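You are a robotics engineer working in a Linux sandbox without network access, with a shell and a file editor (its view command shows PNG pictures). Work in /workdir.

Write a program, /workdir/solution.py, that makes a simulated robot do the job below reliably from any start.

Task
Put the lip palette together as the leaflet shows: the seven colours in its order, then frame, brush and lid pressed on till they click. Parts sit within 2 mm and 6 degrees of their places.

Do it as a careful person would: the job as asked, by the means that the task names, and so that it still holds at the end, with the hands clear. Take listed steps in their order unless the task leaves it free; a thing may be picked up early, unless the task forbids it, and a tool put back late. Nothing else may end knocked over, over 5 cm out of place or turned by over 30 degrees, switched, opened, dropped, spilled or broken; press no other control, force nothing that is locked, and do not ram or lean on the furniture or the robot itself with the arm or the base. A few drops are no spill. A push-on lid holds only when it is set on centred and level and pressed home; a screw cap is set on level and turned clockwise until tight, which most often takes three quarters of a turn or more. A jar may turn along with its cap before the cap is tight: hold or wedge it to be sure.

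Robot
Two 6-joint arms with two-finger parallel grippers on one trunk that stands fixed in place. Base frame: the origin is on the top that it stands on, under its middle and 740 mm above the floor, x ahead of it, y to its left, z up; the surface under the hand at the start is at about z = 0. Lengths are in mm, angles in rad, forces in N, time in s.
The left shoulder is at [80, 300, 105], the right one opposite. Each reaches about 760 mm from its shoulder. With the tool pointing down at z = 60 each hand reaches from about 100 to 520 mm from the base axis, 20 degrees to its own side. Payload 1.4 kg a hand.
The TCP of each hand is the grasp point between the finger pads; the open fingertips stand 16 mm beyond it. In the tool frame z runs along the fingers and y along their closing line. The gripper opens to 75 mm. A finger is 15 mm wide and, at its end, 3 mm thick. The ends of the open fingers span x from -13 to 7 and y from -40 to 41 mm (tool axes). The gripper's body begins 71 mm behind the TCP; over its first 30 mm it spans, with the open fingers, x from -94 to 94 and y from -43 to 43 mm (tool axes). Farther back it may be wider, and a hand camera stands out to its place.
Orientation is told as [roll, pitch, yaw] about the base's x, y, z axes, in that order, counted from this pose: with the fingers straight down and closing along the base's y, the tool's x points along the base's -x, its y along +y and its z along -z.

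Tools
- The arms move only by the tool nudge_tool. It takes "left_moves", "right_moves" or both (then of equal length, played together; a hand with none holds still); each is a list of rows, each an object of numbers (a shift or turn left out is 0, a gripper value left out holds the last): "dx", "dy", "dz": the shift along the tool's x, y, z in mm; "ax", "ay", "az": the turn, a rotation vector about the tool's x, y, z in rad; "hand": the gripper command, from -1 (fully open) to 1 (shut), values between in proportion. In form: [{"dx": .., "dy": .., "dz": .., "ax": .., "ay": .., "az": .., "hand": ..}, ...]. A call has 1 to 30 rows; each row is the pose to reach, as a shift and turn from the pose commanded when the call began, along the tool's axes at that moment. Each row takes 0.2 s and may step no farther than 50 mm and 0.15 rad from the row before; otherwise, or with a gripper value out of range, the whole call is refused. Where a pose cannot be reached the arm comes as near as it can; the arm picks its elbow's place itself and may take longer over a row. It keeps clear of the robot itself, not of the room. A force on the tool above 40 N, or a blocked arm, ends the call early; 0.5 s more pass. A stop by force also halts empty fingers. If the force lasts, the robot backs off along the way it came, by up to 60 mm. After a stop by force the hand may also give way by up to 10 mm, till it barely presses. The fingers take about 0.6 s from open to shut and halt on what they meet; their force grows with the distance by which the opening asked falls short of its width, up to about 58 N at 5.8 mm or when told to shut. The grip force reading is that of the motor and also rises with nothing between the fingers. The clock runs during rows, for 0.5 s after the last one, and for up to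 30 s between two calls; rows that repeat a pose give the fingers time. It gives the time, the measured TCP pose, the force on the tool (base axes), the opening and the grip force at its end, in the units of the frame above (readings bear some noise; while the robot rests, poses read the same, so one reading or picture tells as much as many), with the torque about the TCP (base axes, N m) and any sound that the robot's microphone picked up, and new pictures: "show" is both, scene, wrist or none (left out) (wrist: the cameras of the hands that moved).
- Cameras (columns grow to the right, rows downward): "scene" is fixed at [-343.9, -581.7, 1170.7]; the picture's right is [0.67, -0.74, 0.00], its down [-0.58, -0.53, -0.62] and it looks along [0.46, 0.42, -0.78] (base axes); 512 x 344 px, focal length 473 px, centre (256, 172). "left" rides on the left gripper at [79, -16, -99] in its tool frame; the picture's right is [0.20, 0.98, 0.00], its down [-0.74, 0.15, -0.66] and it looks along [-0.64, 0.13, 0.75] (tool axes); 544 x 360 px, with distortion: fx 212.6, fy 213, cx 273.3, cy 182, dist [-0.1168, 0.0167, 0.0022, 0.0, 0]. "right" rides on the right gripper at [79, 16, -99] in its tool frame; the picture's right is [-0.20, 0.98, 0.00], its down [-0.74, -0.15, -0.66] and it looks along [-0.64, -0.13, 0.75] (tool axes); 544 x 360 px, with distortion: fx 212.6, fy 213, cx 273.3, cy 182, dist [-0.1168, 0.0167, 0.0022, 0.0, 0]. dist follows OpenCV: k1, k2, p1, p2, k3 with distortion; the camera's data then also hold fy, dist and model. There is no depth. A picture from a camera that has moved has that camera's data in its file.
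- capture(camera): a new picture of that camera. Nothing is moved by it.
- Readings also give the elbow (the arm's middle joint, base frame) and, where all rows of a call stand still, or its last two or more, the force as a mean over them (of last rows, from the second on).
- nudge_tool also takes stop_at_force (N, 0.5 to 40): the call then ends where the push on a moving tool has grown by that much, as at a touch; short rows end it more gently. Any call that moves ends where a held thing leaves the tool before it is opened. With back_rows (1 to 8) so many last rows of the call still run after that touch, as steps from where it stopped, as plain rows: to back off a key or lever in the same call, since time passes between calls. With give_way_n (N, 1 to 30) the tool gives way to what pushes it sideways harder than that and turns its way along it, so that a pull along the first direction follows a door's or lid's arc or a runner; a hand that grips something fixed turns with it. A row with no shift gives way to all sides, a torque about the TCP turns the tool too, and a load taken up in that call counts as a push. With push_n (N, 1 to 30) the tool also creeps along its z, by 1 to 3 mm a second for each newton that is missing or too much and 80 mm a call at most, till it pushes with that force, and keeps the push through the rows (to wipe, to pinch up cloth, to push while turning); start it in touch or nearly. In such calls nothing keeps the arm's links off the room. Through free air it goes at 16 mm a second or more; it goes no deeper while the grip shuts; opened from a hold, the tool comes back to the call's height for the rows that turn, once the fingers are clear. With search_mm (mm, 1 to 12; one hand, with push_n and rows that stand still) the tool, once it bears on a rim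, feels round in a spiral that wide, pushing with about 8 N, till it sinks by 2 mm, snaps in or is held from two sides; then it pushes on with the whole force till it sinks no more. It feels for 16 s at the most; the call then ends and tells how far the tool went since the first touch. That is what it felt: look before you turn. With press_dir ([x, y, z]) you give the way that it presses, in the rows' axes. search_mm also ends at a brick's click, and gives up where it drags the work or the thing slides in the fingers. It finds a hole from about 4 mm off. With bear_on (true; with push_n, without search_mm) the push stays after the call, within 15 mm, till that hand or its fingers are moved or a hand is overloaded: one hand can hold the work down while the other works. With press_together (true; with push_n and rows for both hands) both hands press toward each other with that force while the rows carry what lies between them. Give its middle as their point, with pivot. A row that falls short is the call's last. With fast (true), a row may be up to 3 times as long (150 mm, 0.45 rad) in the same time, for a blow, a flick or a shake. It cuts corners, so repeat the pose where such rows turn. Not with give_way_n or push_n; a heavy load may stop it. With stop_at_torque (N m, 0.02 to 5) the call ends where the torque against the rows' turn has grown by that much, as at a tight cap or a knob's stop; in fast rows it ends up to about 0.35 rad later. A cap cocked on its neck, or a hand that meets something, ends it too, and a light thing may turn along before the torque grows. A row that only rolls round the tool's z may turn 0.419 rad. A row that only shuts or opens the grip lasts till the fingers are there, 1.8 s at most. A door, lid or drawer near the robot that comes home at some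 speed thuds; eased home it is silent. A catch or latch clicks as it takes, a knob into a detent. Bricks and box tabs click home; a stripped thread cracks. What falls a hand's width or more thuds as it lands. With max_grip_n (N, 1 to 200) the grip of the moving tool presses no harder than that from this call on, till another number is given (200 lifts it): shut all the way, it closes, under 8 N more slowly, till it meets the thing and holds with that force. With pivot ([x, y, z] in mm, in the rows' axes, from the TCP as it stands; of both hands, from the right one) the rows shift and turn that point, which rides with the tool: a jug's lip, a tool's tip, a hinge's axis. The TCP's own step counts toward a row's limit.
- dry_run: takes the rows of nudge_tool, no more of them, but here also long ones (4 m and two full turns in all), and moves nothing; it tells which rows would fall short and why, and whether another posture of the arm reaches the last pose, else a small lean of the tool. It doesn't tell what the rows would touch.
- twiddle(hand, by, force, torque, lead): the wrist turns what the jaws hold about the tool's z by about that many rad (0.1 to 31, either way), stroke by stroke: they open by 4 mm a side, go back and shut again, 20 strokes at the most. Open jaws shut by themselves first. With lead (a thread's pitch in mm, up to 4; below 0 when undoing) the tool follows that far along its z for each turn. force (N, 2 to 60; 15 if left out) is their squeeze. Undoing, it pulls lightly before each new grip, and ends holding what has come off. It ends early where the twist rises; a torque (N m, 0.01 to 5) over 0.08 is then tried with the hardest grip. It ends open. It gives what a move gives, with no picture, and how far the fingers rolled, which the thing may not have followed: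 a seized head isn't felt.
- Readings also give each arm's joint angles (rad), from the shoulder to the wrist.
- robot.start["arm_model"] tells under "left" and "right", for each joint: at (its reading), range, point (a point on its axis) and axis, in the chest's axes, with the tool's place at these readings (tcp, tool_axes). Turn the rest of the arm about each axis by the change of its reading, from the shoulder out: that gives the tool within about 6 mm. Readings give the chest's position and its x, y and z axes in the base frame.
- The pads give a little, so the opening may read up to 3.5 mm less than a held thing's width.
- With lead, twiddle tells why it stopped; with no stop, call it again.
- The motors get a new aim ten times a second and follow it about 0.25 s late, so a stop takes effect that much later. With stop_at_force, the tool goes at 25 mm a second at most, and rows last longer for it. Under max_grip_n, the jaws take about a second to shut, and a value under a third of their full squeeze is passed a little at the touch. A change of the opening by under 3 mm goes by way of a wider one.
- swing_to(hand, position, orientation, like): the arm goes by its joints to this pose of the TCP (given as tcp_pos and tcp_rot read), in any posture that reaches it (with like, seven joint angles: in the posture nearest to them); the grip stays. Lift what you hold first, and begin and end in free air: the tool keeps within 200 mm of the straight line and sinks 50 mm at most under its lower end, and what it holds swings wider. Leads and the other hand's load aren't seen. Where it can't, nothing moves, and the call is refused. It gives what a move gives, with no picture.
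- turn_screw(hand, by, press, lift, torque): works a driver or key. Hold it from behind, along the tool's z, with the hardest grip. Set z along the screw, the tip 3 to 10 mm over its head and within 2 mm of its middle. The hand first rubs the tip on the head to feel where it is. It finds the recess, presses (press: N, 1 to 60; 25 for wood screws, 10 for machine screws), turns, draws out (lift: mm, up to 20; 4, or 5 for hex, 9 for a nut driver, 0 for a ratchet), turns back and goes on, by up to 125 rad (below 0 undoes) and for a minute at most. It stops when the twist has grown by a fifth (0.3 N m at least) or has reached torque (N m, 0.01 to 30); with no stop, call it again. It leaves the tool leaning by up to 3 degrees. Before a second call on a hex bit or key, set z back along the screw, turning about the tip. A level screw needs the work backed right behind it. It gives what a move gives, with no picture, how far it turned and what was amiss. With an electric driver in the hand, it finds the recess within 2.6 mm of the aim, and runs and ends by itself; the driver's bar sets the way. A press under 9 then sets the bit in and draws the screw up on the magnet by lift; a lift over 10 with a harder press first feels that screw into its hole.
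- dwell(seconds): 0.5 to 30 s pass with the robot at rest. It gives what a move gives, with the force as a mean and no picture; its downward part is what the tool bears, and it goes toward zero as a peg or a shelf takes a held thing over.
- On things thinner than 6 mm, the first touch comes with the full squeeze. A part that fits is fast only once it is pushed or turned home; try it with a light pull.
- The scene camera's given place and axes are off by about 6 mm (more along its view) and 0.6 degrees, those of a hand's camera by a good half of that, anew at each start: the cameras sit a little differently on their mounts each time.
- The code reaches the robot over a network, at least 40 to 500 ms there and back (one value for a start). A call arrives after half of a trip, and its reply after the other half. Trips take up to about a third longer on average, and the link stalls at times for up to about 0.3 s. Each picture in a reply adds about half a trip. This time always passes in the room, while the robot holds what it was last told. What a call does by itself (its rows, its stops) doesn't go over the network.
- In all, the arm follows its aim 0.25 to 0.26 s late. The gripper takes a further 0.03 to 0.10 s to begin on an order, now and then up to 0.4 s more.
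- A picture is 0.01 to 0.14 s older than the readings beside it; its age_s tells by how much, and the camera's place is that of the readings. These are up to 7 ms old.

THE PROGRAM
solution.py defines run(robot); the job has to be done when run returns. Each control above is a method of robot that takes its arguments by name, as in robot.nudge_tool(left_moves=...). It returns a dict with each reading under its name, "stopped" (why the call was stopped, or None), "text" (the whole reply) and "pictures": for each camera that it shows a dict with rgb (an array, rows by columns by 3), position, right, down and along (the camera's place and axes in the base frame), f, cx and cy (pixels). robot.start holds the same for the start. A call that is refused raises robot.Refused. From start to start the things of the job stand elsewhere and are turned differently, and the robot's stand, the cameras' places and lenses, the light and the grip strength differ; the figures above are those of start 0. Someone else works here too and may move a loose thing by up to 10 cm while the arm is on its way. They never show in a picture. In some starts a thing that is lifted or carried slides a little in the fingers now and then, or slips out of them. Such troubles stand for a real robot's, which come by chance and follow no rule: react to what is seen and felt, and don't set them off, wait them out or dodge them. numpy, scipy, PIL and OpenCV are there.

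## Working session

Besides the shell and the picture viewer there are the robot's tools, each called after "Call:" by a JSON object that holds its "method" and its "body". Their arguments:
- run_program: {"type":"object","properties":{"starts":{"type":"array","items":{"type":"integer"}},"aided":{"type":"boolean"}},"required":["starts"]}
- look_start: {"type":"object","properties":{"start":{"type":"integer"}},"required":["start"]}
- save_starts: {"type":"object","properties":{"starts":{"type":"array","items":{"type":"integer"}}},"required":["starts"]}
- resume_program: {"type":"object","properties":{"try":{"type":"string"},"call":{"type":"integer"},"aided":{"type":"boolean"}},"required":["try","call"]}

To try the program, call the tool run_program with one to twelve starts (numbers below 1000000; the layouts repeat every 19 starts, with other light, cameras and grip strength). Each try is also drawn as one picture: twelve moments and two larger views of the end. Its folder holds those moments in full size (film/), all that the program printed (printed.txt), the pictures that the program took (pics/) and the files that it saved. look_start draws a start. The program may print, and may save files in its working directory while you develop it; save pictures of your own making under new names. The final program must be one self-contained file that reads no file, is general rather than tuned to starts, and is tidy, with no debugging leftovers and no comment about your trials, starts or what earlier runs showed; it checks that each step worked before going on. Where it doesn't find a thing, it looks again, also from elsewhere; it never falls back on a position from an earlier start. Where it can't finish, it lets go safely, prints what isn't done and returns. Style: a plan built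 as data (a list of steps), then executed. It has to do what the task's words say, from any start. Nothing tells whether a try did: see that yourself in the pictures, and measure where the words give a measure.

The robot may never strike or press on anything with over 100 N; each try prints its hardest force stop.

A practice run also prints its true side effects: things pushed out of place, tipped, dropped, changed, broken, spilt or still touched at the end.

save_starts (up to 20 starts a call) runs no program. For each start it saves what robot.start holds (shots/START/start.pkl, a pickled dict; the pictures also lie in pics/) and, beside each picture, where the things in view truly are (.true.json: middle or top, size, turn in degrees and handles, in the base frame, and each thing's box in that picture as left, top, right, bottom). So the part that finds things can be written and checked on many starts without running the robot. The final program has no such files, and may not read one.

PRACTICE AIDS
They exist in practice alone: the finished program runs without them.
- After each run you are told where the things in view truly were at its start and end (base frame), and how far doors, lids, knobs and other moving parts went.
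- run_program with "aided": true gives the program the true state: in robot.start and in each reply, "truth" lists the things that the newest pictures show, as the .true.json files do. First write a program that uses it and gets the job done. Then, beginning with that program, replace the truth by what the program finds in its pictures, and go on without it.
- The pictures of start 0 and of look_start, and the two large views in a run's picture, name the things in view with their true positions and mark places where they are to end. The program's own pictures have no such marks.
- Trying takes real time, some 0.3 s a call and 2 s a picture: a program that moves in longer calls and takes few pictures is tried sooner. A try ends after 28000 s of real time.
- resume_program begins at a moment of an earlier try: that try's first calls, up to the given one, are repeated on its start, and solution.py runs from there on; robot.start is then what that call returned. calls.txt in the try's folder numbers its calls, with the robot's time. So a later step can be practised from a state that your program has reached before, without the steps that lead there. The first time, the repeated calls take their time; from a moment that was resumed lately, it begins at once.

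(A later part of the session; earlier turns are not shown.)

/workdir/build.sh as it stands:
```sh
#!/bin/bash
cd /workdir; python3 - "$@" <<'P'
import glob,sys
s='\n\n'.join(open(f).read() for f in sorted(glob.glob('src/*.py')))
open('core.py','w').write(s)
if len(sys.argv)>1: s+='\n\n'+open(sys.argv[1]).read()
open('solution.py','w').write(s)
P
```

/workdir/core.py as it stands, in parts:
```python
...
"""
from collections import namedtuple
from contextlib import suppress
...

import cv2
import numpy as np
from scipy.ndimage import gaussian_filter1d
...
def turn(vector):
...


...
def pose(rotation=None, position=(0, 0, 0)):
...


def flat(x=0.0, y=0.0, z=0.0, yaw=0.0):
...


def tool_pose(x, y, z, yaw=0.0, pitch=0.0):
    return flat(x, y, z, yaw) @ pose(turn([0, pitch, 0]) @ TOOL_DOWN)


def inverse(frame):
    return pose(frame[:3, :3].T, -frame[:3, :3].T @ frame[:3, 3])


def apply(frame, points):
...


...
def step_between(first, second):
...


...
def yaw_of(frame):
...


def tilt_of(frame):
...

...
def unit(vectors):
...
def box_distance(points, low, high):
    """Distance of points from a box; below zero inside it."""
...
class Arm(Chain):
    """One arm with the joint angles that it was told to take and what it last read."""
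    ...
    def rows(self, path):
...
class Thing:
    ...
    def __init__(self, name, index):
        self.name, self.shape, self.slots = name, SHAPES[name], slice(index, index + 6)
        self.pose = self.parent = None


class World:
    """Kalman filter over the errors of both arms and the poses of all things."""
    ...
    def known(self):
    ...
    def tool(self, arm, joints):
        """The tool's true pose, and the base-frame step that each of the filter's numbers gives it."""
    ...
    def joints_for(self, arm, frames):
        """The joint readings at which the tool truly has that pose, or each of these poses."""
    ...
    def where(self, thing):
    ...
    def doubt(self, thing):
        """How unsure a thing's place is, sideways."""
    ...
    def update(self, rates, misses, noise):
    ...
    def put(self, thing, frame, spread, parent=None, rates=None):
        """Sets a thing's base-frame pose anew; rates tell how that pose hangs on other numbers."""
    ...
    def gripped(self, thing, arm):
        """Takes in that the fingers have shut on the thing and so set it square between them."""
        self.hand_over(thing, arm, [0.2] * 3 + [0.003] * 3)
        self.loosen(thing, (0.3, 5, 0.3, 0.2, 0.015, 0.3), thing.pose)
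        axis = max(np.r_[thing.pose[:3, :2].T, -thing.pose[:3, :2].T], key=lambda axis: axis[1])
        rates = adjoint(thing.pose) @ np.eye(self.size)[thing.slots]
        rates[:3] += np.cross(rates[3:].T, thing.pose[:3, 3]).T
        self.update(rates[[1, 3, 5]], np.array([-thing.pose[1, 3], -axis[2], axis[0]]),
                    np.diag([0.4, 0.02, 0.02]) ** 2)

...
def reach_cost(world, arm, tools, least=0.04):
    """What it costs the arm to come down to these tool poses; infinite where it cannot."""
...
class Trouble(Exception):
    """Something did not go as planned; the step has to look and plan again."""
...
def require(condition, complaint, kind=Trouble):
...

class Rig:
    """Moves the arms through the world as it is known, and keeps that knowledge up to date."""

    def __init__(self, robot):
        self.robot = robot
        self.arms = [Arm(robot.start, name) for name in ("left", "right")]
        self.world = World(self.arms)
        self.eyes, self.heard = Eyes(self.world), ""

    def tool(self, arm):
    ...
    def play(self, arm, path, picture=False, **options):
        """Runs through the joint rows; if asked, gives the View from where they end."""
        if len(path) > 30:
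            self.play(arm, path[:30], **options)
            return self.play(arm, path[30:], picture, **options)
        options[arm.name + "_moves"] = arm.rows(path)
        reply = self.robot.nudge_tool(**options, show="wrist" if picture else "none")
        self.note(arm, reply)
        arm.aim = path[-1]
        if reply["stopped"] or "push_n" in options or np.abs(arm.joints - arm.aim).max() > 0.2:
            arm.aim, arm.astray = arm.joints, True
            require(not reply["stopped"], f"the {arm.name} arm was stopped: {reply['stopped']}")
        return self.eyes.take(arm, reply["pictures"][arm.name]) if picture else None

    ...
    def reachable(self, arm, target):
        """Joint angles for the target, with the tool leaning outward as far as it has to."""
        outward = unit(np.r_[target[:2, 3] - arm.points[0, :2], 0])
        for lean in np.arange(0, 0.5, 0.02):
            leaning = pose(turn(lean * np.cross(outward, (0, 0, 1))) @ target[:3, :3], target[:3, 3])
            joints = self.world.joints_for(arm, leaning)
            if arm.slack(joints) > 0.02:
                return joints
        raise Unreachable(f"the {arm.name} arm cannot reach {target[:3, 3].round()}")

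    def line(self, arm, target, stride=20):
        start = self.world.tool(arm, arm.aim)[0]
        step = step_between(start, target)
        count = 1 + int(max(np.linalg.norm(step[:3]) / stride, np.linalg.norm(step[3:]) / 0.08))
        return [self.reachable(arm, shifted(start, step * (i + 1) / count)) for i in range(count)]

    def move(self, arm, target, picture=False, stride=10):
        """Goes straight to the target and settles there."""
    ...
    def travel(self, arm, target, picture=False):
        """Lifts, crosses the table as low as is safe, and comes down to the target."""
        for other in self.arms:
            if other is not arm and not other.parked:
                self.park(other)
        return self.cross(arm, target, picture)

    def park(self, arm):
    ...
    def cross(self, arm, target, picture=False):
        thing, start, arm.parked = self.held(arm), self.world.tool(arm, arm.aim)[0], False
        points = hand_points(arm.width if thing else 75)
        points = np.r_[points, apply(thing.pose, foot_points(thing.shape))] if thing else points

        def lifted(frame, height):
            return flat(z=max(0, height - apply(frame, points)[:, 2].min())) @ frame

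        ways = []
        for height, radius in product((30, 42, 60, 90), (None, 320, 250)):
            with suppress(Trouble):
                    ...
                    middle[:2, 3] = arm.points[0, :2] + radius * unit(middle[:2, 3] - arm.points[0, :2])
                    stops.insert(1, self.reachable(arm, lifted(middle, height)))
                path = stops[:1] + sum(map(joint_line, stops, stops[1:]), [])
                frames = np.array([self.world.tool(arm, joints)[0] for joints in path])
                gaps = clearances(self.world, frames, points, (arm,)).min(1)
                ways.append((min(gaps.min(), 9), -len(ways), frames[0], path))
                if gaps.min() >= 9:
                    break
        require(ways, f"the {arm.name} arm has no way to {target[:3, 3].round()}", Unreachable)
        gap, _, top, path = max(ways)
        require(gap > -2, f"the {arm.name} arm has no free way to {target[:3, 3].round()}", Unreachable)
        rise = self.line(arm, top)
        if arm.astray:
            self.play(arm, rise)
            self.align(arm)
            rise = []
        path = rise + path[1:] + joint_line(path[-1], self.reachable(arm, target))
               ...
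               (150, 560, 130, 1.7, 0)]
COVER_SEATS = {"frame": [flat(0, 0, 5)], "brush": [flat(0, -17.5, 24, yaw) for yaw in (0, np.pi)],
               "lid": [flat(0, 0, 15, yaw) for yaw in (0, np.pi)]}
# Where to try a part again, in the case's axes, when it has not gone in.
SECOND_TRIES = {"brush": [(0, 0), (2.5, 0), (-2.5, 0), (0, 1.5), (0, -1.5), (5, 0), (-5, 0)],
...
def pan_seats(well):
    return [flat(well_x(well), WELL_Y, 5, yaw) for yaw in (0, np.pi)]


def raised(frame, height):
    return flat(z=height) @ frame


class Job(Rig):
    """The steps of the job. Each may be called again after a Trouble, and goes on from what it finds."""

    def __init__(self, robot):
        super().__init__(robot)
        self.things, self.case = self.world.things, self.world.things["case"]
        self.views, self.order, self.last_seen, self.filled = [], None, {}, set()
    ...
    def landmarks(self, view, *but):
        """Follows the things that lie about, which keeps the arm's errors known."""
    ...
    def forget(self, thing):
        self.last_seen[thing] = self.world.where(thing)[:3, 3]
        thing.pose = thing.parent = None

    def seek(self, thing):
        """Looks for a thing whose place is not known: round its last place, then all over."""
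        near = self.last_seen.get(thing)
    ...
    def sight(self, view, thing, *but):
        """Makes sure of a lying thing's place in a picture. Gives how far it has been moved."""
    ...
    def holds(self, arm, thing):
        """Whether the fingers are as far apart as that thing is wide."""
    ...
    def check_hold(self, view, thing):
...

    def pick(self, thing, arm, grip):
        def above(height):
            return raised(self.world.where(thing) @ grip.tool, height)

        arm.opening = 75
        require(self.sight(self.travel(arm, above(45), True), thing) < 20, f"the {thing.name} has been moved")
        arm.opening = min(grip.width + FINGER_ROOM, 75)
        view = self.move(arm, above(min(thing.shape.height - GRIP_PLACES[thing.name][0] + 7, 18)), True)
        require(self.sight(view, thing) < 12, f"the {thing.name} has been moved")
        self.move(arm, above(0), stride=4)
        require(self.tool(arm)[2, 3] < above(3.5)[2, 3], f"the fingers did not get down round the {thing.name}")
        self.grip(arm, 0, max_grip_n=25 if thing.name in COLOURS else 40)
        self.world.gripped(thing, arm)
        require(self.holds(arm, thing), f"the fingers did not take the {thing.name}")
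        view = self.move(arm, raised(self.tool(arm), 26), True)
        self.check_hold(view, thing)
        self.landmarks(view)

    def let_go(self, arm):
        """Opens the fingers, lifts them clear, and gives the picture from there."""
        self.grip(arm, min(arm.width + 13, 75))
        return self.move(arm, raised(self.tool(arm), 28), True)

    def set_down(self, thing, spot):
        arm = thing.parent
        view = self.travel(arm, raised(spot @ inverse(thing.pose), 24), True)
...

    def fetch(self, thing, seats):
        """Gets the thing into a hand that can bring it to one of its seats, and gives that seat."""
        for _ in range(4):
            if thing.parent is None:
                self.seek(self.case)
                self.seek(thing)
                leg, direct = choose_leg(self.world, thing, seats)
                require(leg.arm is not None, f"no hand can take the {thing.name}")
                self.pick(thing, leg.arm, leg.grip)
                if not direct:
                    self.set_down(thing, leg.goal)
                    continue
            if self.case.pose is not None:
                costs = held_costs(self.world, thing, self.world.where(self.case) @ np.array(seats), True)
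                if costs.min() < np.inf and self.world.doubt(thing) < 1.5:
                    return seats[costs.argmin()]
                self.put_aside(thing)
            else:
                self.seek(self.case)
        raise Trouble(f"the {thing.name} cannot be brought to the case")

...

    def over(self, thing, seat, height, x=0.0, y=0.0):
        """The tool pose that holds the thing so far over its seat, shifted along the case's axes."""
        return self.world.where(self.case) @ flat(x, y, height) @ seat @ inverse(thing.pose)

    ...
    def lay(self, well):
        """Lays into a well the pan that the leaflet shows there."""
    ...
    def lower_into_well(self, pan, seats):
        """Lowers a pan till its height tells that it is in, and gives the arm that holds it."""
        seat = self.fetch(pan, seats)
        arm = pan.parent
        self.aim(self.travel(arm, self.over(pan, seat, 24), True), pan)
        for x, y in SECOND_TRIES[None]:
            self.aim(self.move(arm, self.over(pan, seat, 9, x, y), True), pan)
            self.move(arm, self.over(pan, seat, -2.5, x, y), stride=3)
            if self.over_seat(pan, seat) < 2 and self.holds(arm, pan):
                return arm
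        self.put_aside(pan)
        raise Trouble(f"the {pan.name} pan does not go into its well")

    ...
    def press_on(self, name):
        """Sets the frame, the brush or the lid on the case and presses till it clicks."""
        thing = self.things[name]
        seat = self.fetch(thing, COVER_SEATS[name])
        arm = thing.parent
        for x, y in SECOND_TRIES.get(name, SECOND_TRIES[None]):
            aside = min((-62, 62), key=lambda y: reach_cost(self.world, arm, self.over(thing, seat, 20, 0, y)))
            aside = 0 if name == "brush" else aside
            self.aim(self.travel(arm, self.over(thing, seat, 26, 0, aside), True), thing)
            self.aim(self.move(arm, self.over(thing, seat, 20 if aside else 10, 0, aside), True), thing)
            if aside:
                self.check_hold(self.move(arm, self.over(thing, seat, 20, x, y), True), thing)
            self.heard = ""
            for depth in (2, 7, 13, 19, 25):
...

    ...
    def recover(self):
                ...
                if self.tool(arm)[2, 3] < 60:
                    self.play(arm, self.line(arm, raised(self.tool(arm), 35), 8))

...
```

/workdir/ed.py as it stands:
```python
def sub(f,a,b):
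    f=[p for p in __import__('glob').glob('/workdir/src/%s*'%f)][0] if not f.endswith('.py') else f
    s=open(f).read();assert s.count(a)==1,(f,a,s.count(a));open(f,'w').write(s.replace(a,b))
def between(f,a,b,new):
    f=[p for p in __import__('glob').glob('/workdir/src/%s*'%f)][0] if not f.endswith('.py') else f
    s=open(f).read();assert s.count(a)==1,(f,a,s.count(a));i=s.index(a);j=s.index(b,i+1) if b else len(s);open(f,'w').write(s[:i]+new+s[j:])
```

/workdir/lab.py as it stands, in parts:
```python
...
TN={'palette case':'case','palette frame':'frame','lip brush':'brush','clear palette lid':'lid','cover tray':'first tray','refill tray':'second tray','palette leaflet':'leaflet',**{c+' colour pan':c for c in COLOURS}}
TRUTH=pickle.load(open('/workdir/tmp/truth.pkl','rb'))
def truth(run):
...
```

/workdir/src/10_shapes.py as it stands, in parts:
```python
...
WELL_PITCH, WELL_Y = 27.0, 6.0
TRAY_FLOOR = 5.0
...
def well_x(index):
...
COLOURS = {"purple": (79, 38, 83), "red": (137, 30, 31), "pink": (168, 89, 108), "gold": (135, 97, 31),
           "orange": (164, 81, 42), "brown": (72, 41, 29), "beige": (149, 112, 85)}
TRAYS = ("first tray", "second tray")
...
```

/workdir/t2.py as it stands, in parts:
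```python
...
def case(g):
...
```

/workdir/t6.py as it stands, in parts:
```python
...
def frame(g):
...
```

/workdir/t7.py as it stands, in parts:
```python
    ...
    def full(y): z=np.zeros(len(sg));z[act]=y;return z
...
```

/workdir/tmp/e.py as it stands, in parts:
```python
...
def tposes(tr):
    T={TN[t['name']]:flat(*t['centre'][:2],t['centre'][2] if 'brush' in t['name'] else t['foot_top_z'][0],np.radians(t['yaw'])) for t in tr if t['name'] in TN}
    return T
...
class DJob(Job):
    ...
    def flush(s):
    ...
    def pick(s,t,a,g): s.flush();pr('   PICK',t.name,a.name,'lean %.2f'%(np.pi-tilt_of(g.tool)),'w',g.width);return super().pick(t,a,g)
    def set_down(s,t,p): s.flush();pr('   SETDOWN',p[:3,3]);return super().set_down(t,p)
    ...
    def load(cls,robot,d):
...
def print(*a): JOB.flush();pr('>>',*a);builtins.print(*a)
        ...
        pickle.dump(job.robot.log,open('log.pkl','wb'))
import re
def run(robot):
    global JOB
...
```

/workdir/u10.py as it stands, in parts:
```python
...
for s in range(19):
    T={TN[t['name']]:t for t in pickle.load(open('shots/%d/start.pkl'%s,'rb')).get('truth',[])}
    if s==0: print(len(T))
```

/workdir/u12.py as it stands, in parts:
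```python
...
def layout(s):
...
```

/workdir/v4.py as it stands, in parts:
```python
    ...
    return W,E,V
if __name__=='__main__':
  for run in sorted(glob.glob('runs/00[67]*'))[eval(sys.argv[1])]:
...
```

```bash
cd /workdir && python3 - <<'P'
from u12 import *
T=layout(0)
for n,p in T.items(): print(n,p[:3,3],np.degrees(yaw_of(p)).round())
P
grep "== step" runs/018_start0/out.txt | head -4; head -5 runs/022_start0/calls.txt; grep -n "== step" runs/020_start0/out.txt; ls runs/022_start0
```

```text
case [209. -54.   0.] -76.0
beige [297.  76.   0.] -106.0
gold [376. 403.   0.] -178.0
orange [173. 171.   0.] 100.0
pink [247. 303.   5.] -124.0
red [371. 328.   5.] 93.0
purple [427. 168.   5.] 134.0
brown [343. 185.   5.] -1.0
frame [ 275. -318.    5.] -96.0
brush [ 438. -334.   19.] -96.0
lid [ 364. -327.    5.] -96.0
first tray [ 351. -325.    0.] -96.0
second tray [345. 235.   0.] -90.0
leaflet [499.015  37.325   0.   ] -89.0
== step 0 ('survey',) after call 0 t0 
== step 1 ('read_leaflet',) after call 19 t118 
== step 2 ('lay', 0) after call 19 t118 ['beige', 'gold', 'orange', 'pink', 'red', 'purple', 'brown']
== step 3 ('lay', 1) after call 109 t565 
1 1.2 s nudge_tool
2 2.4 s swing_to
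3 8.5 s nudge_tool
4 9.7 s nudge_tool
5 10.8 s swing_to
1:== step 2 ('lay', 0) after call 19 t0 ['beige', 'gold', 'orange', 'pink', 'red', 'purple', 'brown']
16:== step 3 ('lay', 1) after call 32 t67 
30:== step 4 ('lay', 2) after call 44 t128 
42:== step 5 ('lay', 3) after call 54 t175 
56:== step 6 ('lay', 4) after call 66 t235 
70:== step 7 ('lay', 5) after call 78 t304 
82:== step 8 ('lay', 6) after call 88 t362 
94:== step 9 ('check_pans',) after call 98 t421 
100:== step 10 ('press_on', 'frame') after call 103 t451 
115:== step 11 ('press_on', 'brush') after call 116 t525 
130:== step 12 ('press_on', 'lid') after call 129 t580 
149:== step 13 ('withdraw',) after call 146 t674 
calls.txt
dry.pkl
film
film.png
out.txt
pics
printed.txt
solution.py
```

```bash
cd /workdir && cat > e9.py <<'P'
def run(robot):
    global JOB
    job=JOB=DJob.load(robot,pickle.load(open('/workdir/runs/018_start0/states.pkl','rb'))[2]);arm=job.arms[0];W=job.world
    try:
        job.lay(2);job.lay(6);tray=job.things['second tray'] if W.where(job.things['second tray'])[1,3]>0 else job.things['first tray']
        arm.opening=45;job.focus=None
        for lean in (.7,.55,.4):
            job.landmarks(job.travel(arm,tool_pose(200,168,60,0,.4),True))
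            for d in (15,30,45,60,75,90,105):
                if lean<.5 and d>45: continue
                x=225-d
                try:
                    job.move(arm,tool_pose(x,168,36,0,lean),stride=8)
                    job.move(arm,tool_pose(x,168,15,0,lean),stride=3)
                except Trouble as t: print(t);continue
                T=job.tool(arm);rim=apply(inverse(T),[(225,168,9),(229,168,9)])
                job.fits.append('d %d lean %.3f side %.3f tip %.1f rim %s'%(d,np.pi-tilt_of(T),T[2,1],apply(T,[-5,0,15.5])[2],rim[0][[0,2]]))
                job.move(arm,tool_pose(x,168,36,0,lean),stride=8)
    finally: job.flush()
P
(cat dbg.py; echo "RESUME=None;SKIP=()"; cat e9.py) > tmp/e.py && ./build.sh tmp/e.py
```

```text
(no output)
```

Call:
{"method": "resume_program", "body": {"try": "018_start0", "call": 19, "aided": true}}

```text
start 0: the program ran to its end; ended at 329 s after 77 calls; force stops 0; side effects: none; picture: runs/023_start0/film.png
truly, at the start (base frame, mm): palette case middle [209.0, -54.0, 5.0], turned -76.0 degrees; beige colour pan middle [297.0, 76.0, 7.0], turned -106.0 degrees; gold colour pan middle [376.0, 403.0, 7.0], turned -178.0 degrees; orange colour pan middle [173.0, 171.0, 7.0], turned 100.0 degrees; pink colour pan middle [247.0, 303.0, 12.0], turned -124.0 degrees; red colour pan middle [371.0, 328.0, 12.0], turned 93.0 degrees; purple colour pan middle [427.0, 168.0, 12.0], turned 134.0 degrees; brown colour pan middle [343.0, 185.0, 12.0], turned -1.0 degrees; palette frame middle [275.0, -318.0, 15.0], turned -96.0 degrees; lip brush middle [438.0, -334.0, 19.0], turned -96.0 degrees; clear palette lid middle [364.0, -327.0, 13.0], turned -96.0 degrees; cover tray middle [351.0, -325.0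, 10.0], turned -96.0 degrees; refill tray middle [345.0, 235.0, 5.0], turned -90.0 degrees; palette leaflet middle [595.0, 39.0, 133.0], turned -89.0 degrees
truly, at the end (base frame, mm): palette case middle [209.0, -54.0, 5.0], turned -76.0 degrees; beige colour pan middle [297.0, 76.0, 7.0], turned -106.0 degrees; gold colour pan middle [376.0, 403.0, 7.0], turned -178.0 degrees; orange colour pan middle [209.0, -26.0, 12.0], turned 104.0 degrees; pink colour pan middle [247.0, 303.0, 12.0], turned -124.0 degrees; red colour pan middle [371.0, 328.0, 12.0], turned 93.0 degrees; purple colour pan middle [427.0, 168.0, 12.0], turned 134.0 degrees; brown colour pan middle [235.0, -131.0, 12.0], turned -76.0 degrees; palette frame middle [275.0, -318.0, 15.0], turned -96.0 degrees; lip brush middle [438.0, -334.0, 19.0], turned -96.0 degrees; clear palette lid middle [364.0, -327.0, 13.0], turned -96.0 degrees; refill tray middle [345.0, 235.0, 5.0], turned -90.0 degrees; cover tray middle [351.0, -325.0, 10.0], turned -96.0 degrees; palette leaflet middle [595.0, 39.0, 133.0], turned -89.0 degrees
```

```bash
cd /workdir && grep "lean\|>>" runs/023_start0/out.txt | cut -c1-170
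```

```text
   PICK orange left lean 0.00 w 30.0
   PICK brown left lean 0.12 w 30.0
45 l nu [209.6 168.3  24.6] Fz3 w45  d 15 lean 0.702 side 0.006 tip 9.5 rim [-21.8   2. ] 
48 l nu [194.7 167.9  25. ] Fz5 w45  d 30 lean 0.705 side 0.006 tip 10.0 rim [-33.5  -7.4] 
51 l nu [180.  167.6  25. ] Fz6 w45  d 45 lean 0.705 side 0.004 tip 10.0 rim [-44.7 -17. ] 
54 l nu [164.9 168.2  25.3] Fz7 w45  d 60 lean 0.707 side 0.006 tip 10.2 rim [-56.2 -26.6] 
57 l nu [149.3 167.9  25.1] Fz8 w45  d 75 lean 0.706 side 0.006 tip 10.1 rim [-68.1 -36.9] 
60 l nu [134.8 168.5  25.6] Fz10 w45  d 90 lean 0.708 side 0.003 tip 10.6 rim [-79.3 -46.1] 
63 l nu [120.  167.1  29.9] Fz11 w45  d 105 lean 0.713 side 0.009 tip 14.9 rim [-93.1 -52.9] 
67 l nu [210.  167.3  20.2] Fz2 w45  d 15 lean 0.554 side 0.001 tip 4.4 rim [-18.6   1.6] 
70 l nu [195.1 168.5  18. ] Fz2 w45  d 30 lean 0.550 side -0.001 tip 2.1 rim [-30.1  -8. ] 
73 l nu [179.9 167.9  18.1] Fz2 w45  d 45 lean 0.554 side 0.002 tip 2.3 rim [-43.2 -16. ] 
76 l nu [165.4 168.2  18.4] Fz3 w45  d 60 lean 0.551 side -0.002 tip 2.5 rim [-55.7 -23.2] 
79 l nu [149.3 169.   18.3] Fz3 w45  d 75 lean 0.555 side 0.003 tip 2.4 rim [-69.2 -32. ] 
82 l nu [135.8 168.   18.2] Fz2 w45  d 90 lean 0.554 side 0.007 tip 2.4 rim [-80.7 -39.1] 
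85 l nu [119.3 168.   18.4] Fz2 w45  d 105 lean 0.553 side 0.002 tip 2.6 rim [-94.8 -47.5] 
89 l nu [209.4 168.2  18.6] Fz1 w45  d 15 lean 0.397 side 0.001 tip 2.3 rim [-18.1   2.8] 
92 l nu [194.1 168.6  17.8] Fz2 w45  d 30 lean 0.398 side 0.003 tip 1.6 rim [-31.9  -3.9] 
95 l nu [179.7 168.2  17.9] Fz2 w45  d 45 lean 0.403 side 0.002 tip 1.7 rim [-45.2  -9.6] 
```

```bash
cd /workdir && cp -r src tmp/src_ctx4
cat > src/50_plan.py <<'P'
# ---------------------------------------------------------------- grips and ways

Grip = namedtuple("Grip", "tool width cost")
Take = namedtuple("Take", "cost arm grip goal")
# How high over a part's foot the fingertips end, and how far off its middle they take it.
GRIP_PLACES = {"frame": (3.0, 22), "lid": (4.0, 22), "brush": (-3.0, 0), **dict.fromkeys(COLOURS, (5.3, 0))}
LEANS = (0, -0.12, 0.12, -0.24, 0.24, -0.36, 0.36, -0.5, 0.48, 0.6)
FINGER_END = np.array([[6.5, 0, 15.5], [-5, 0, 15.5]])
FINGER_ROOM = 15.0
REGRIP_COST = 5.0
NEAR_BODY = 210


def grips(thing, seating=False):
    """Ways to hold a part, or only those that can seat it: the tool's pose in the part's axes."""
    tip, offset = GRIP_PLACES[thing.name]
    every_way = thing.name in COLOURS and not seating
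    for quarter, twist, lean in product(range(0, 4, 1 if every_way else 2),
                                        (0, -0.25, 0.25, -0.5, 0.5) if every_way else (0,), LEANS):
        tool = tool_pose(0, 0, 0, 0, lean)
        ends = apply(tool, FINGER_END)
        tool[:3, 3] = (-offset - ends[:, 0].mean(), 0, tip - ends[:, 2].min())
        tool = flat(yaw=quarter * np.pi / 2 + twist) @ tool
        yield Grip(tool, 2 * np.abs(tool[:2, 1]) @ thing.shape.half, (lean / 0.3) ** 2 + 10 * abs(twist))


def can_seat(tool):
    """Whether a tool at this pose in a part's axes closes across the case when it seats the part."""
    return abs(tool[1, 1]) > 0.99


def hand_points(arm, opening):
    finger = np.r_[list(product((6.5, 0, -6), (0, 3), [15.5])), np.linspace((-10, 2, 11), (-57, 3, -44), 12),
                   np.linspace((6.5, 4, 9), (6.5, 8, -12), 4), [[6.5, 16, -33], [6.5, 25, -54]]]
    finger = finger + (0, opening / 2, 0)
    body = chain(product(np.linspace(-94, 6, 6), np.linspace(-43, 43, 5), [-71]),
                 product((-94, -76), np.linspace(-30, 30, 5), [-52]),
                 product((60, 94), arm.camera_side * np.array([-5, 37]), (-75, -120)),
                 product((-90, 0), (-45, 45), (-110, -160, -230)))
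    return np.r_[finger, finger * (1, -1, 1), list(body)]


def foot_points(shape):
    xs, ys = (np.linspace(-half, half, int(half / 7) + 2) for half in shape.half)
    return np.array(list(product(xs, ys, [shape.bulk[0][0][2]])))


def clearances(world, frames, points, ignore=()):
    """For each of the frames, how far its points keep from the table, the robot and the things."""
    spots = np.einsum("nij,pj->npi", frames[:, :3, :3], points) + frames[:, None, :3, 3]
    gaps = np.minimum(spots[..., 2] + 5, np.linalg.norm(spots[..., :2], axis=-1) - 62)
    for arm in world.slots:
        away = spots - (*arm.points[0, :2], 0)
        column = np.maximum(np.linalg.norm(away[..., :2], axis=-1) - 40, away[..., 2] - 150)
        gaps = np.minimum(gaps, np.minimum(column, box_distance(away, (-36, -100, 0), (36, 100, 20))))
    for thing in set(world.known()) - set(ignore):
        if thing.parent not in ignore:
            inside, bulk = apply(inverse(world.where(thing)), spots), np.array(thing.shape.bulk)
            near = ((inside > bulk.min((0, 1)) - 10) & (inside < bulk.max((0, 1)) + 10)).all(-1)
            for low, high in bulk:
                gaps[near] = np.minimum(gaps[near], box_distance(inside[near], low, high))
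    return gaps.min(1)


def reach_costs(world, arm, tools, least=0.04):
    """What it costs the arm to come down to these tool poses; infinite where it cannot."""
    ways = (tools, raised(tools, 12), tools @ flat(z=-18))
    slack = np.min([arm.slack(world.joints_for(arm, frames)) for frames in ways], 0)
    return np.where(slack > least, 3 * np.clip(1 - slack / 0.25, 0, 1) ** 2, np.inf)


def tool_costs(world, arm, tools, width, ignore, least=0.04):
    """What reach and crowding cost at these tool poses, with a part that wide between the fingers."""
    costs = reach_costs(world, arm, tools, least)
    hopeful = costs < np.inf
    if hopeful.any():
        gaps = clearances(world, tools[hopeful], hand_points(arm, min(width + FINGER_ROOM, 75)), ignore)
        costs[hopeful] += np.where(gaps > -2, 4 * np.clip(1 - gaps / 5, 0, None) ** 2, np.inf)
    return costs


def seat_costs(world, thing, arm, grip, goals):
    """What it costs to bring a part, held so, to each of these poses in the case."""
    if not can_seat(grip.tool):
        return np.full(len(goals), np.inf)
    return grip.cost + tool_costs(world, arm, goals @ grip.tool, grip.width, (thing, world.things["case"]))


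def seating_takes(world, thing, goals):
    """All ways to hold a part over its goals, the cheapest first."""
    options = [Take(cost, arm, grip, goal) for arm, grip in product(world.slots, grips(thing, True))
               for goal, cost in zip(goals, seat_costs(world, thing, arm, grip, goals)) if cost < np.inf]
    return sorted(options, key=lambda take: take.cost)


def takes(world, thing, goals):
    """All ways to take a part up, the cheapest first. Those without a goal need a new grip later."""
    start, options = world.where(thing)[None], []
    regrip = REGRIP_COST + min((take.cost for take in seating_takes(world, thing, goals)), default=np.inf)
    for arm, grip in product(world.slots, grips(thing)):
        cost = grip.cost + tool_costs(world, arm, start @ grip.tool, grip.width, (thing,))[0]
        cost += sum(4 * np.exp(-(np.linalg.norm(step_between(grip.tool, tool)[3:]) / 0.3) ** 2)
                    for other, tool in thing.failed_grips if other is arm)
        if cost < np.inf:
            ends = [*zip(seat_costs(world, thing, arm, grip, goals), goals), (regrip, None)]
            options += [Take(cost + end, arm, grip, goal) for end, goal in ends if end < np.inf]
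    return sorted(options, key=lambda take: take.cost)


def onward_costs(world, thing, spots, goals):
    """What it will cost to bring a part from each of these spots to one of its goals."""
    costs = np.full(len(spots), 30.0)
    for take in seating_takes(world, thing, goals):
        hopeful = costs > take.cost + take.grip.cost
        there = tool_costs(world, take.arm, spots[hopeful] @ take.grip.tool, take.grip.width, (thing,))
        costs[hopeful] = np.minimum(costs[hopeful], take.cost + take.grip.cost + there)
    return costs


def body_distance(world, frames):
    """How far frames are from the nearest of the arms' bases and the trunk."""
    feet = [(0, 0)] + [arm.points[0, :2] for arm in world.slots]
    return np.linalg.norm(frames[..., None, :2, 3] - np.array(feet), axis=-1).min(-1)


def free_spots(world, thing):
    """Poses on the bare table or a tray's floor with room for the part and the fingers round it."""
    trays = [inverse(world.where(tray)) for tray in world.known() if tray.name in TRAYS]
    spots = []
    for x, y in product(range(140, 461, 40), range(-440, 441, 40)):
        on_tray = any(np.abs(apply(back, (x, y, 0))[:2]).max() < 120 for back in trays)
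        height = TRAY_FLOOR * on_tray - thing.shape.bulk[0][0][2]
        spots += [flat(x, y, height, yaw) for yaw in np.arange(8) * np.pi / 8]
    points = foot_points(thing.shape)
    points[:, :2] *= 1 + 16 / thing.shape.half
    spots = np.array(spots)
    spots = spots[(clearances(world, spots, points, (thing,)) > 3.5) & (body_distance(world, spots) > 170)]
    return np.r_[spots, spots @ flat(yaw=np.pi)]
P
python3 - <<'P'
from ed import *
sub('00','import cv2\n','import cv2\n')
sub('00','from collections import','import re\nfrom collections import')
sub('00','''def inverse(frame):''','''def raised(frame, height):
    return flat(z=height) @ frame


def backed(tool, height):
    """The tool's pose drawn back along its fingers till it is that much higher."""
    return tool @ flat(z=height / tool[2, 2])


def inverse(frame):''')
sub('70','''def raised(frame, height):
    return flat(z=height) @ frame


''','')
sub('40','''        self.pose = self.parent = None
''','''        self.pose = self.parent = None
        self.failed_grips = []
''')
sub('40','''        """Takes in that the fingers have shut on the thing and so set it square between them."""''','''        """Takes in that the fingers have shut on the thing and set it square, unless it lay far askew."""''')
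sub('40','''np.diag([0.4, 0.02, 0.02]) ** 2)''','''np.diag([0.4, 0.02, 0.02 if abs(axis[0]) < 0.15 else 2]) ** 2)''')
sub('60','''class Rig:''','''def outward(arm, frame, distance):
    """The frame moved straight away from the arm's base."""
    return flat(*distance * unit(frame[:2, 3] - arm.points[0, :2])) @ frame


def outside(arm, frame):
    """The frame moved as far outward as the hand needs to turn freely."""
    return outward(arm, frame, max(0, NEAR_BODY - np.linalg.norm(frame[:2, 3] - arm.points[0, :2])))


def carried(tool):
    """Where the tool goes to lift a part from that pose."""
    return backed(raised(tool, 8), 18)


class Rig:''')
sub('60','''        if reply["stopped"] or "push_n" in options or np.abs(arm.joints - arm.aim).max() > 0.2:
            arm.aim, arm.astray = arm.joints, True
            require(not reply["stopped"], f"the {arm.name} arm was stopped: {reply['stopped']}")
''','''        if reply["stopped"] or "short by" in reply["text"] or np.abs(arm.joints - arm.aim).max() > 0.2:
            arm.aim, arm.astray = arm.joints, True
            raise Trouble(f"the {arm.name} arm did not get there: {reply['stopped'] or 'out of reach'}")
''')
sub('60','''        outward = unit(np.r_[target[:2, 3] - arm.points[0, :2], 0])
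        for lean in np.arange(0, 0.5, 0.02):
            leaning = pose(turn(lean * np.cross(outward, (0, 0, 1))) @ target[:3, :3], target[:3, 3])''','''        axis = np.cross(unit(np.r_[target[:2, 3] - arm.points[0, :2], 0]), (0, 0, 1))
        for lean in np.arange(0, 0.5, 0.02):
            leaning = pose(turn(lean * axis) @ target[:3, :3], target[:3, 3])''')
sub('60','''    def line(self, arm, target, stride=20):''','''    def allows(self, arm, tool, spare=8):
        """Whether the robot's own body leaves the arm room to work at that tool pose, and some to spare."""
        if body_distance(self.world, tool) > NEAR_BODY:
            return True
        self.make_room(arm)
        tools = [outward(arm, frame, -spare) for frame in (backed(tool, 45), tool, carried(tool))]
        with suppress(Unreachable, self.robot.Refused):
            lead = np.linspace(arm.aim, self.reachable(arm, outside(arm, tools[0])), 12)
            path = [*lead, *(self.reachable(arm, frame) for frame in tools)]
            answer = self.robot.dry_run(**{arm.name + "_moves": arm.rows(path)})["text"]
            return all(int(row) <= len(lead) for row in re.findall(r"\\d+", answer.split("(")[0]))
        return False

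    def line(self, arm, target, stride=20):''')
sub('60','''        for other in self.arms:
            if other is not arm and not other.parked:
                self.park(other)
        return self.cross(arm, target, picture)
''','''        self.make_room(arm)
        return self.cross(arm, target, picture)

    def make_room(self, arm):
        for other in self.arms:
            if other is not arm and not other.parked:
                self.park(other)
''')
between('60','''        points = hand_points(arm.width if thing else 75)''','''        require(ways,''','''        points = hand_points(arm, arm.width if thing else 75)
        points = np.r_[points, apply(thing.pose, foot_points(thing.shape))] if thing else points

        def lifted(frame, height):
            return raised(frame, max(0, height - apply(frame, points)[:, 2].min()))

        ways, ends = [], (start, outside(arm, start), outside(arm, target), target)
        for height, radius in product((30, 42, 60, 90), (None, 320, 250)):
            with suppress(Trouble):
                stops = [self.reachable(arm, lifted(frame, height)) for frame in ends]
                if radius:
                    middle = self.world.tool(arm, np.mean(stops[1:3], 0))[0]
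                    middle[:2, 3] = arm.points[0, :2] + radius * unit(middle[:2, 3] - arm.points[0, :2])
                    stops.insert(2, self.reachable(arm, lifted(middle, height)))
                path = stops[:1] + sum(map(joint_line, stops, stops[1:]), [])
                frames = np.array([self.world.tool(arm, joints)[0] for joints in path])
                gaps = clearances(self.world, frames, points, (arm,))
                gap = np.min(gaps[gaps < gaps[[0, -1]].min() - 0.5], initial=9)
                ways.append((gap, -len(ways), frames[0], path))
                if gap >= 9:
                    break
''')
P
```

```text
(no output)
```

```bash
cd /workdir && python3 - <<'P'
from ed import *
sub('60','''                gaps = clearances(self.world, frames, points, (arm,))
                gap = np.min(gaps[gaps < gaps[[0, -1]].min() - 0.5], initial=9)
''','''                gap = min(clearances(self.world, frames, points, (arm,)).min(), 9)
''')
sub('50','''    for arm in world.slots:
        away = spots''','''    for arm in set(world.slots) - set(ignore):
        away = spots''')
between('70','''    def pick(self, thing, arm, grip):''','''    def let_go(''','''    def pick(self, thing, arm, grip):
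        def above(height):
            return backed(self.world.where(thing) @ grip.tool, height)

        arm.opening = 75
        thing.failed_grips.append((arm, grip.tool))
        moved = self.sight(self.travel(arm, above(45), True), thing) > 20
        if not moved:
            arm.opening = min(grip.width + FINGER_ROOM, 75)
            view = self.move(arm, above(min(thing.shape.height - GRIP_PLACES[thing.name][0] + 7, 18)), True)
            moved = self.sight(view, thing) > 12
        if moved:
            thing.failed_grips.clear()
            raise Trouble(f"the {thing.name} has been moved")
        self.move(arm, above(0), stride=4)
        require(self.tool(arm)[2, 3] < above(3.5)[2, 3], f"the fingers did not get down round the {thing.name}")
        self.grip(arm, 0, max_grip_n=25 if thing.name in COLOURS else 40)
        self.world.gripped(thing, arm)
        require(self.holds(arm, thing), f"the fingers did not take the {thing.name}")
        thing.failed_grips.clear()
        view = self.move(arm, carried(self.tool(arm)), True)
        self.check_hold(view, thing)
        self.landmarks(view)

''')
between('70','''    def fetch(self, thing, seats):''','''    def over(self''','''    def choose_take(self, thing, goals):
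        start = self.world.where(thing)
        for spare, take in product((8, 0), takes(self.world, thing, goals)[:60]):
            places = [start] if take.goal is None else [start, take.goal]
            if all(self.allows(take.arm, place @ take.grip.tool, spare) for place in places):
                return take
        raise Trouble(f"no hand can take the {thing.name}")

    def choose_goal(self, thing, goals, ignore=(), extra_costs=0):
        """The index of the best goal to which the arm can bring the thing that it holds, or None."""
        arm, tools = thing.parent, goals @ inverse(thing.pose)
        costs = tool_costs(self.world, arm, tools, arm.width, (thing, *ignore), 0.01) + extra_costs
        return next((i for i in np.argsort(costs) if costs[i] < np.inf and self.allows(arm, tools[i], 0)), None)

    def fetch(self, thing, seats):
        """Gets the thing into a hand that can bring it to one of its seats, and gives that seat."""
        for _ in range(4):
            self.seek(self.case)
            fit_to_seat = True
            if thing.parent is None:
                self.seek(thing)
                take = self.choose_take(thing, self.world.where(self.case) @ seats)
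                self.pick(thing, take.arm, take.grip)
                fit_to_seat = take.goal is not None
            if fit_to_seat and can_seat(thing.pose) and self.world.doubt(thing) < 1.5:
                index = self.choose_goal(thing, self.world.where(self.case) @ seats, [self.case])
                if index is not None:
                    return seats[index]
            self.put_aside(thing, seats)
        raise Trouble(f"the {thing.name} cannot be brought to the case")

    def put_aside(self, thing, seats=None):
        """Sets a held thing down on a free spot nearby; given its seats, on one that is handy for them."""
        spots = free_spots(self.world, thing)
        costs = np.linalg.norm(spots[:, :2, 3] - self.world.where(thing)[:2, 3], axis=1) / 300
        if seats is not None:
            costs += onward_costs(self.world, thing, spots, self.world.where(self.case) @ seats)
        index = self.choose_goal(thing, spots, (), costs)
        require(index is not None, f"there is no place to put the {thing.name} down")
        self.set_down(thing, spots[index])

''')
sub('70','''        self.put_aside(pan)
''','''        self.put_aside(pan, seats)
''')
sub('70','''    return [flat(well_x(well), WELL_Y, 5, yaw) for yaw in (0, np.pi)]''','''    return either_way(well_x(well), WELL_Y, 5)''')
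between('70','''COVER_SEATS = ''','''# Where to try''','''COVER_SEATS = {"frame": flat(0, 0, 5)[None], "brush": either_way(0, -17.5, 24), "lid": either_way(0, 0, 15)}
''')
sub('00','''def tool_pose(''','''def either_way(x, y, z):
    return np.array([flat(x, y, z, yaw) for yaw in (0, np.pi)])


def tool_pose(''')
sub('70','reach_cost(self','reach_costs(self')
sub('70','''self.line(arm, raised(self.tool(arm), 35), 8))''','''self.line(arm, backed(raised(self.tool(arm), 10), 25), 8))''')
sub('70','''        thing.pose = thing.parent = None

    def seek''','''        thing.pose = thing.parent = None
        thing.failed_grips.clear()

    def seek''')
P
cat > u12.py <<'P'
from lab import *
import json
def layout(s):
    T={}
    for c in('scene','left','right'):
        for t in json.load(open('shots/%d/pics/000_%s.true.json'%(s,c)))['things']:
            n=TN[t['name']];T[n]=flat(*t['centre'][:2],t['centre'][2] if n=='brush' else t['foot_top_z'][0],np.radians(t['yaw']))
    for r in TRUTH:
        if r.endswith('start%d'%s): T.update(truth(r))
    if 'leaflet' in T: T['leaflet']=T['leaflet']@flat(0,-96)
    return T
SEATS={**{c:pan_seats(i) for i,c in enumerate('beige gold orange pink red purple brown'.split())},**COVER_SEATS}
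def world(s):
    st=pickle.load(open('shots/%d/start.pkl'%s,'rb'));W=World([Arm(st,h) for h in('left','right')]);T=layout(s)
    for n,p in T.items(): W.put(W.things[n],p,[1]*6)
    return W
if __name__=='__main__':
  for s in range(19):
    W=world(s);o=[];t0=time.time();case=W.things['case']
    for n,seats in SEATS.items():
        t=W.things[n];goals=W.where(case)@seats
        if t.pose is None: o.append(n[:3]+'?');continue
        d=n[:3]
        for k in range(3):
            ts=takes(W,t,goals)
            if not ts: d+=' NONE';break
            k=ts[0];d+=' %s%.1f'%(k.arm.name[0],k.cost);lean=np.arccos(-k.grip.tool[2,2])
            if lean>.2: d+='(%.1f)'%lean
            if k.goal is not None: break
            spots=free_spots(W,t);c=np.linalg.norm(spots[:,:2,3]-W.where(t)[:2,3],axis=1)/300+onward_costs(W,t,spots,goals)+tool_costs(W,k.arm,spots@k.grip.tool,k.grip.width,(t,),.01)
            W.put(t,spots[c.argmin()],[1]*6);d+=' via(%d,%d)/%d'%(*spots[c.argmin()][:2,3],len(spots))
        t.pose=None;o.append(d)
    print(s,'|'.join(o),round(time.time()-t0),flush=True)
P
./build.sh && python3 u12.py
```

```text
0 bei l0.0|gol l0.0|ora l0.0|pin l1.2|red l0.0|pur l0.3|bro l0.3|fra r3.7|bru r0.0|lid r0.0 18
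1 bei l1.2|gol l0.1|ora l0.3|pin l0.4|red l1.1|pur l1.3(0.2)|bro l2.9(0.4)|fra r3.4|bru r0.1|lid r0.0 17
2 bei l0.0|gol l1.2|ora l0.0|pin l0.0|red l0.0|pur l0.3|bro l0.4|fra l0.6|bru r0.3|lid r0.3 18
3 bei l0.5|gol l0.0|ora l0.3|pin l0.0|red l0.0|pur l0.0|bro l0.0|fra l3.3|bru r2.9(0.4)|lid l0.5 19
4 bei l0.0|gol l0.0|ora l0.0|pin l0.0|red l0.0|pur l0.0|bro l2.9(0.4)|fra l0.0|bru l0.3|lid l0.0 15
5 bei l0.3|gol l0.1|ora l5.2(0.2)|pin l0.0|red l0.0|pur l0.7|bro l0.0|fra r3.3|bru r0.3|lid r0.0 14
6 bei l5.0 via(180,160)/676 r0.0|gol r0.2|ora r0.0|pin r2.4(0.2)|red l0.3|pur l1.5|bro l0.0|fra r0.0|bru r0.0|lid r0.0 19
7 bei r0.0|gol r4.6(0.4)|ora r1.3(0.2)|pin l5.0 via(260,120)/1028 r0.1|red r0.0|pur r0.0|bro r0.1|fra r3.6|bru r0.0|lid r0.0 21
8 bei r0.0|gol l0.3|ora l0.0|pin r0.0|red l0.0|pur l0.0|bro l0.0|fra r3.3|bru r0.0|lid r0.0 19
9 bei r1.4|gol l3.2(0.4)|ora l1.7|pin l0.0|red l0.6|pur l0.0|bro l0.0|fra r3.7|bru r0.0|lid r0.0 18
10 bei l0.6|gol l0.3|ora l0.0|pin l0.0|red l0.0|pur l0.0|bro l0.0|fra r2.6|bru r0.0|lid r0.0 18
11 bei l0.0|gol r0.0|ora r0.0|pin r0.0|red r0.0|pur l1.5|bro l1.1|fra r2.0|bru r0.0|lid r0.0 18
12 bei l1.3(0.2)|gol l1.3(0.2)|ora l7.9 via(140,120)/728 r0.0|pin l0.3|red l0.0|pur l0.0|bro l0.0|fra r3.2|bru r0.0|lid r0.0 25
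13 bei l0.0|gol l5.3 via(260,200)/938 l0.0|ora l0.0|pin l0.0|red l0.0|pur l0.1|bro r0.0|fra r1.7|bru r0.0|lid r0.0 19
14 bei l0.0|gol l0.0|ora r2.9(0.4)|pin r0.3|red l0.2|pur?|bro l1.3(0.2)|fra r3.3|bru r0.2|lid r0.2 13
15 bei l0.0|gol l0.0|ora l0.0|pin l0.0|red l0.2|pur l0.0|bro l0.0|fra r3.4|bru r0.5|lid r0.3 17
16 bei l0.0|gol l0.0|ora l0.0|pin l0.0|red l0.0|pur l0.0|bro l0.0|fra l5.0 via(180,80)/436 l0.0|bru r5.0 via(300,-80)/746 l0.3|lid l1.2 16
17 bei l0.0|gol l0.0|ora l0.1|pin l0.0|red l0.0|pur l0.2|bro l0.3|fra l0.0|bru l0.8|lid l0.0 15
18 bei l0.0|gol l0.0|ora l0.0|pin r0.0|red l0.0|pur l1.5|bro r0.0|fra r3.2|bru r0.0|lid r0.0 16
```

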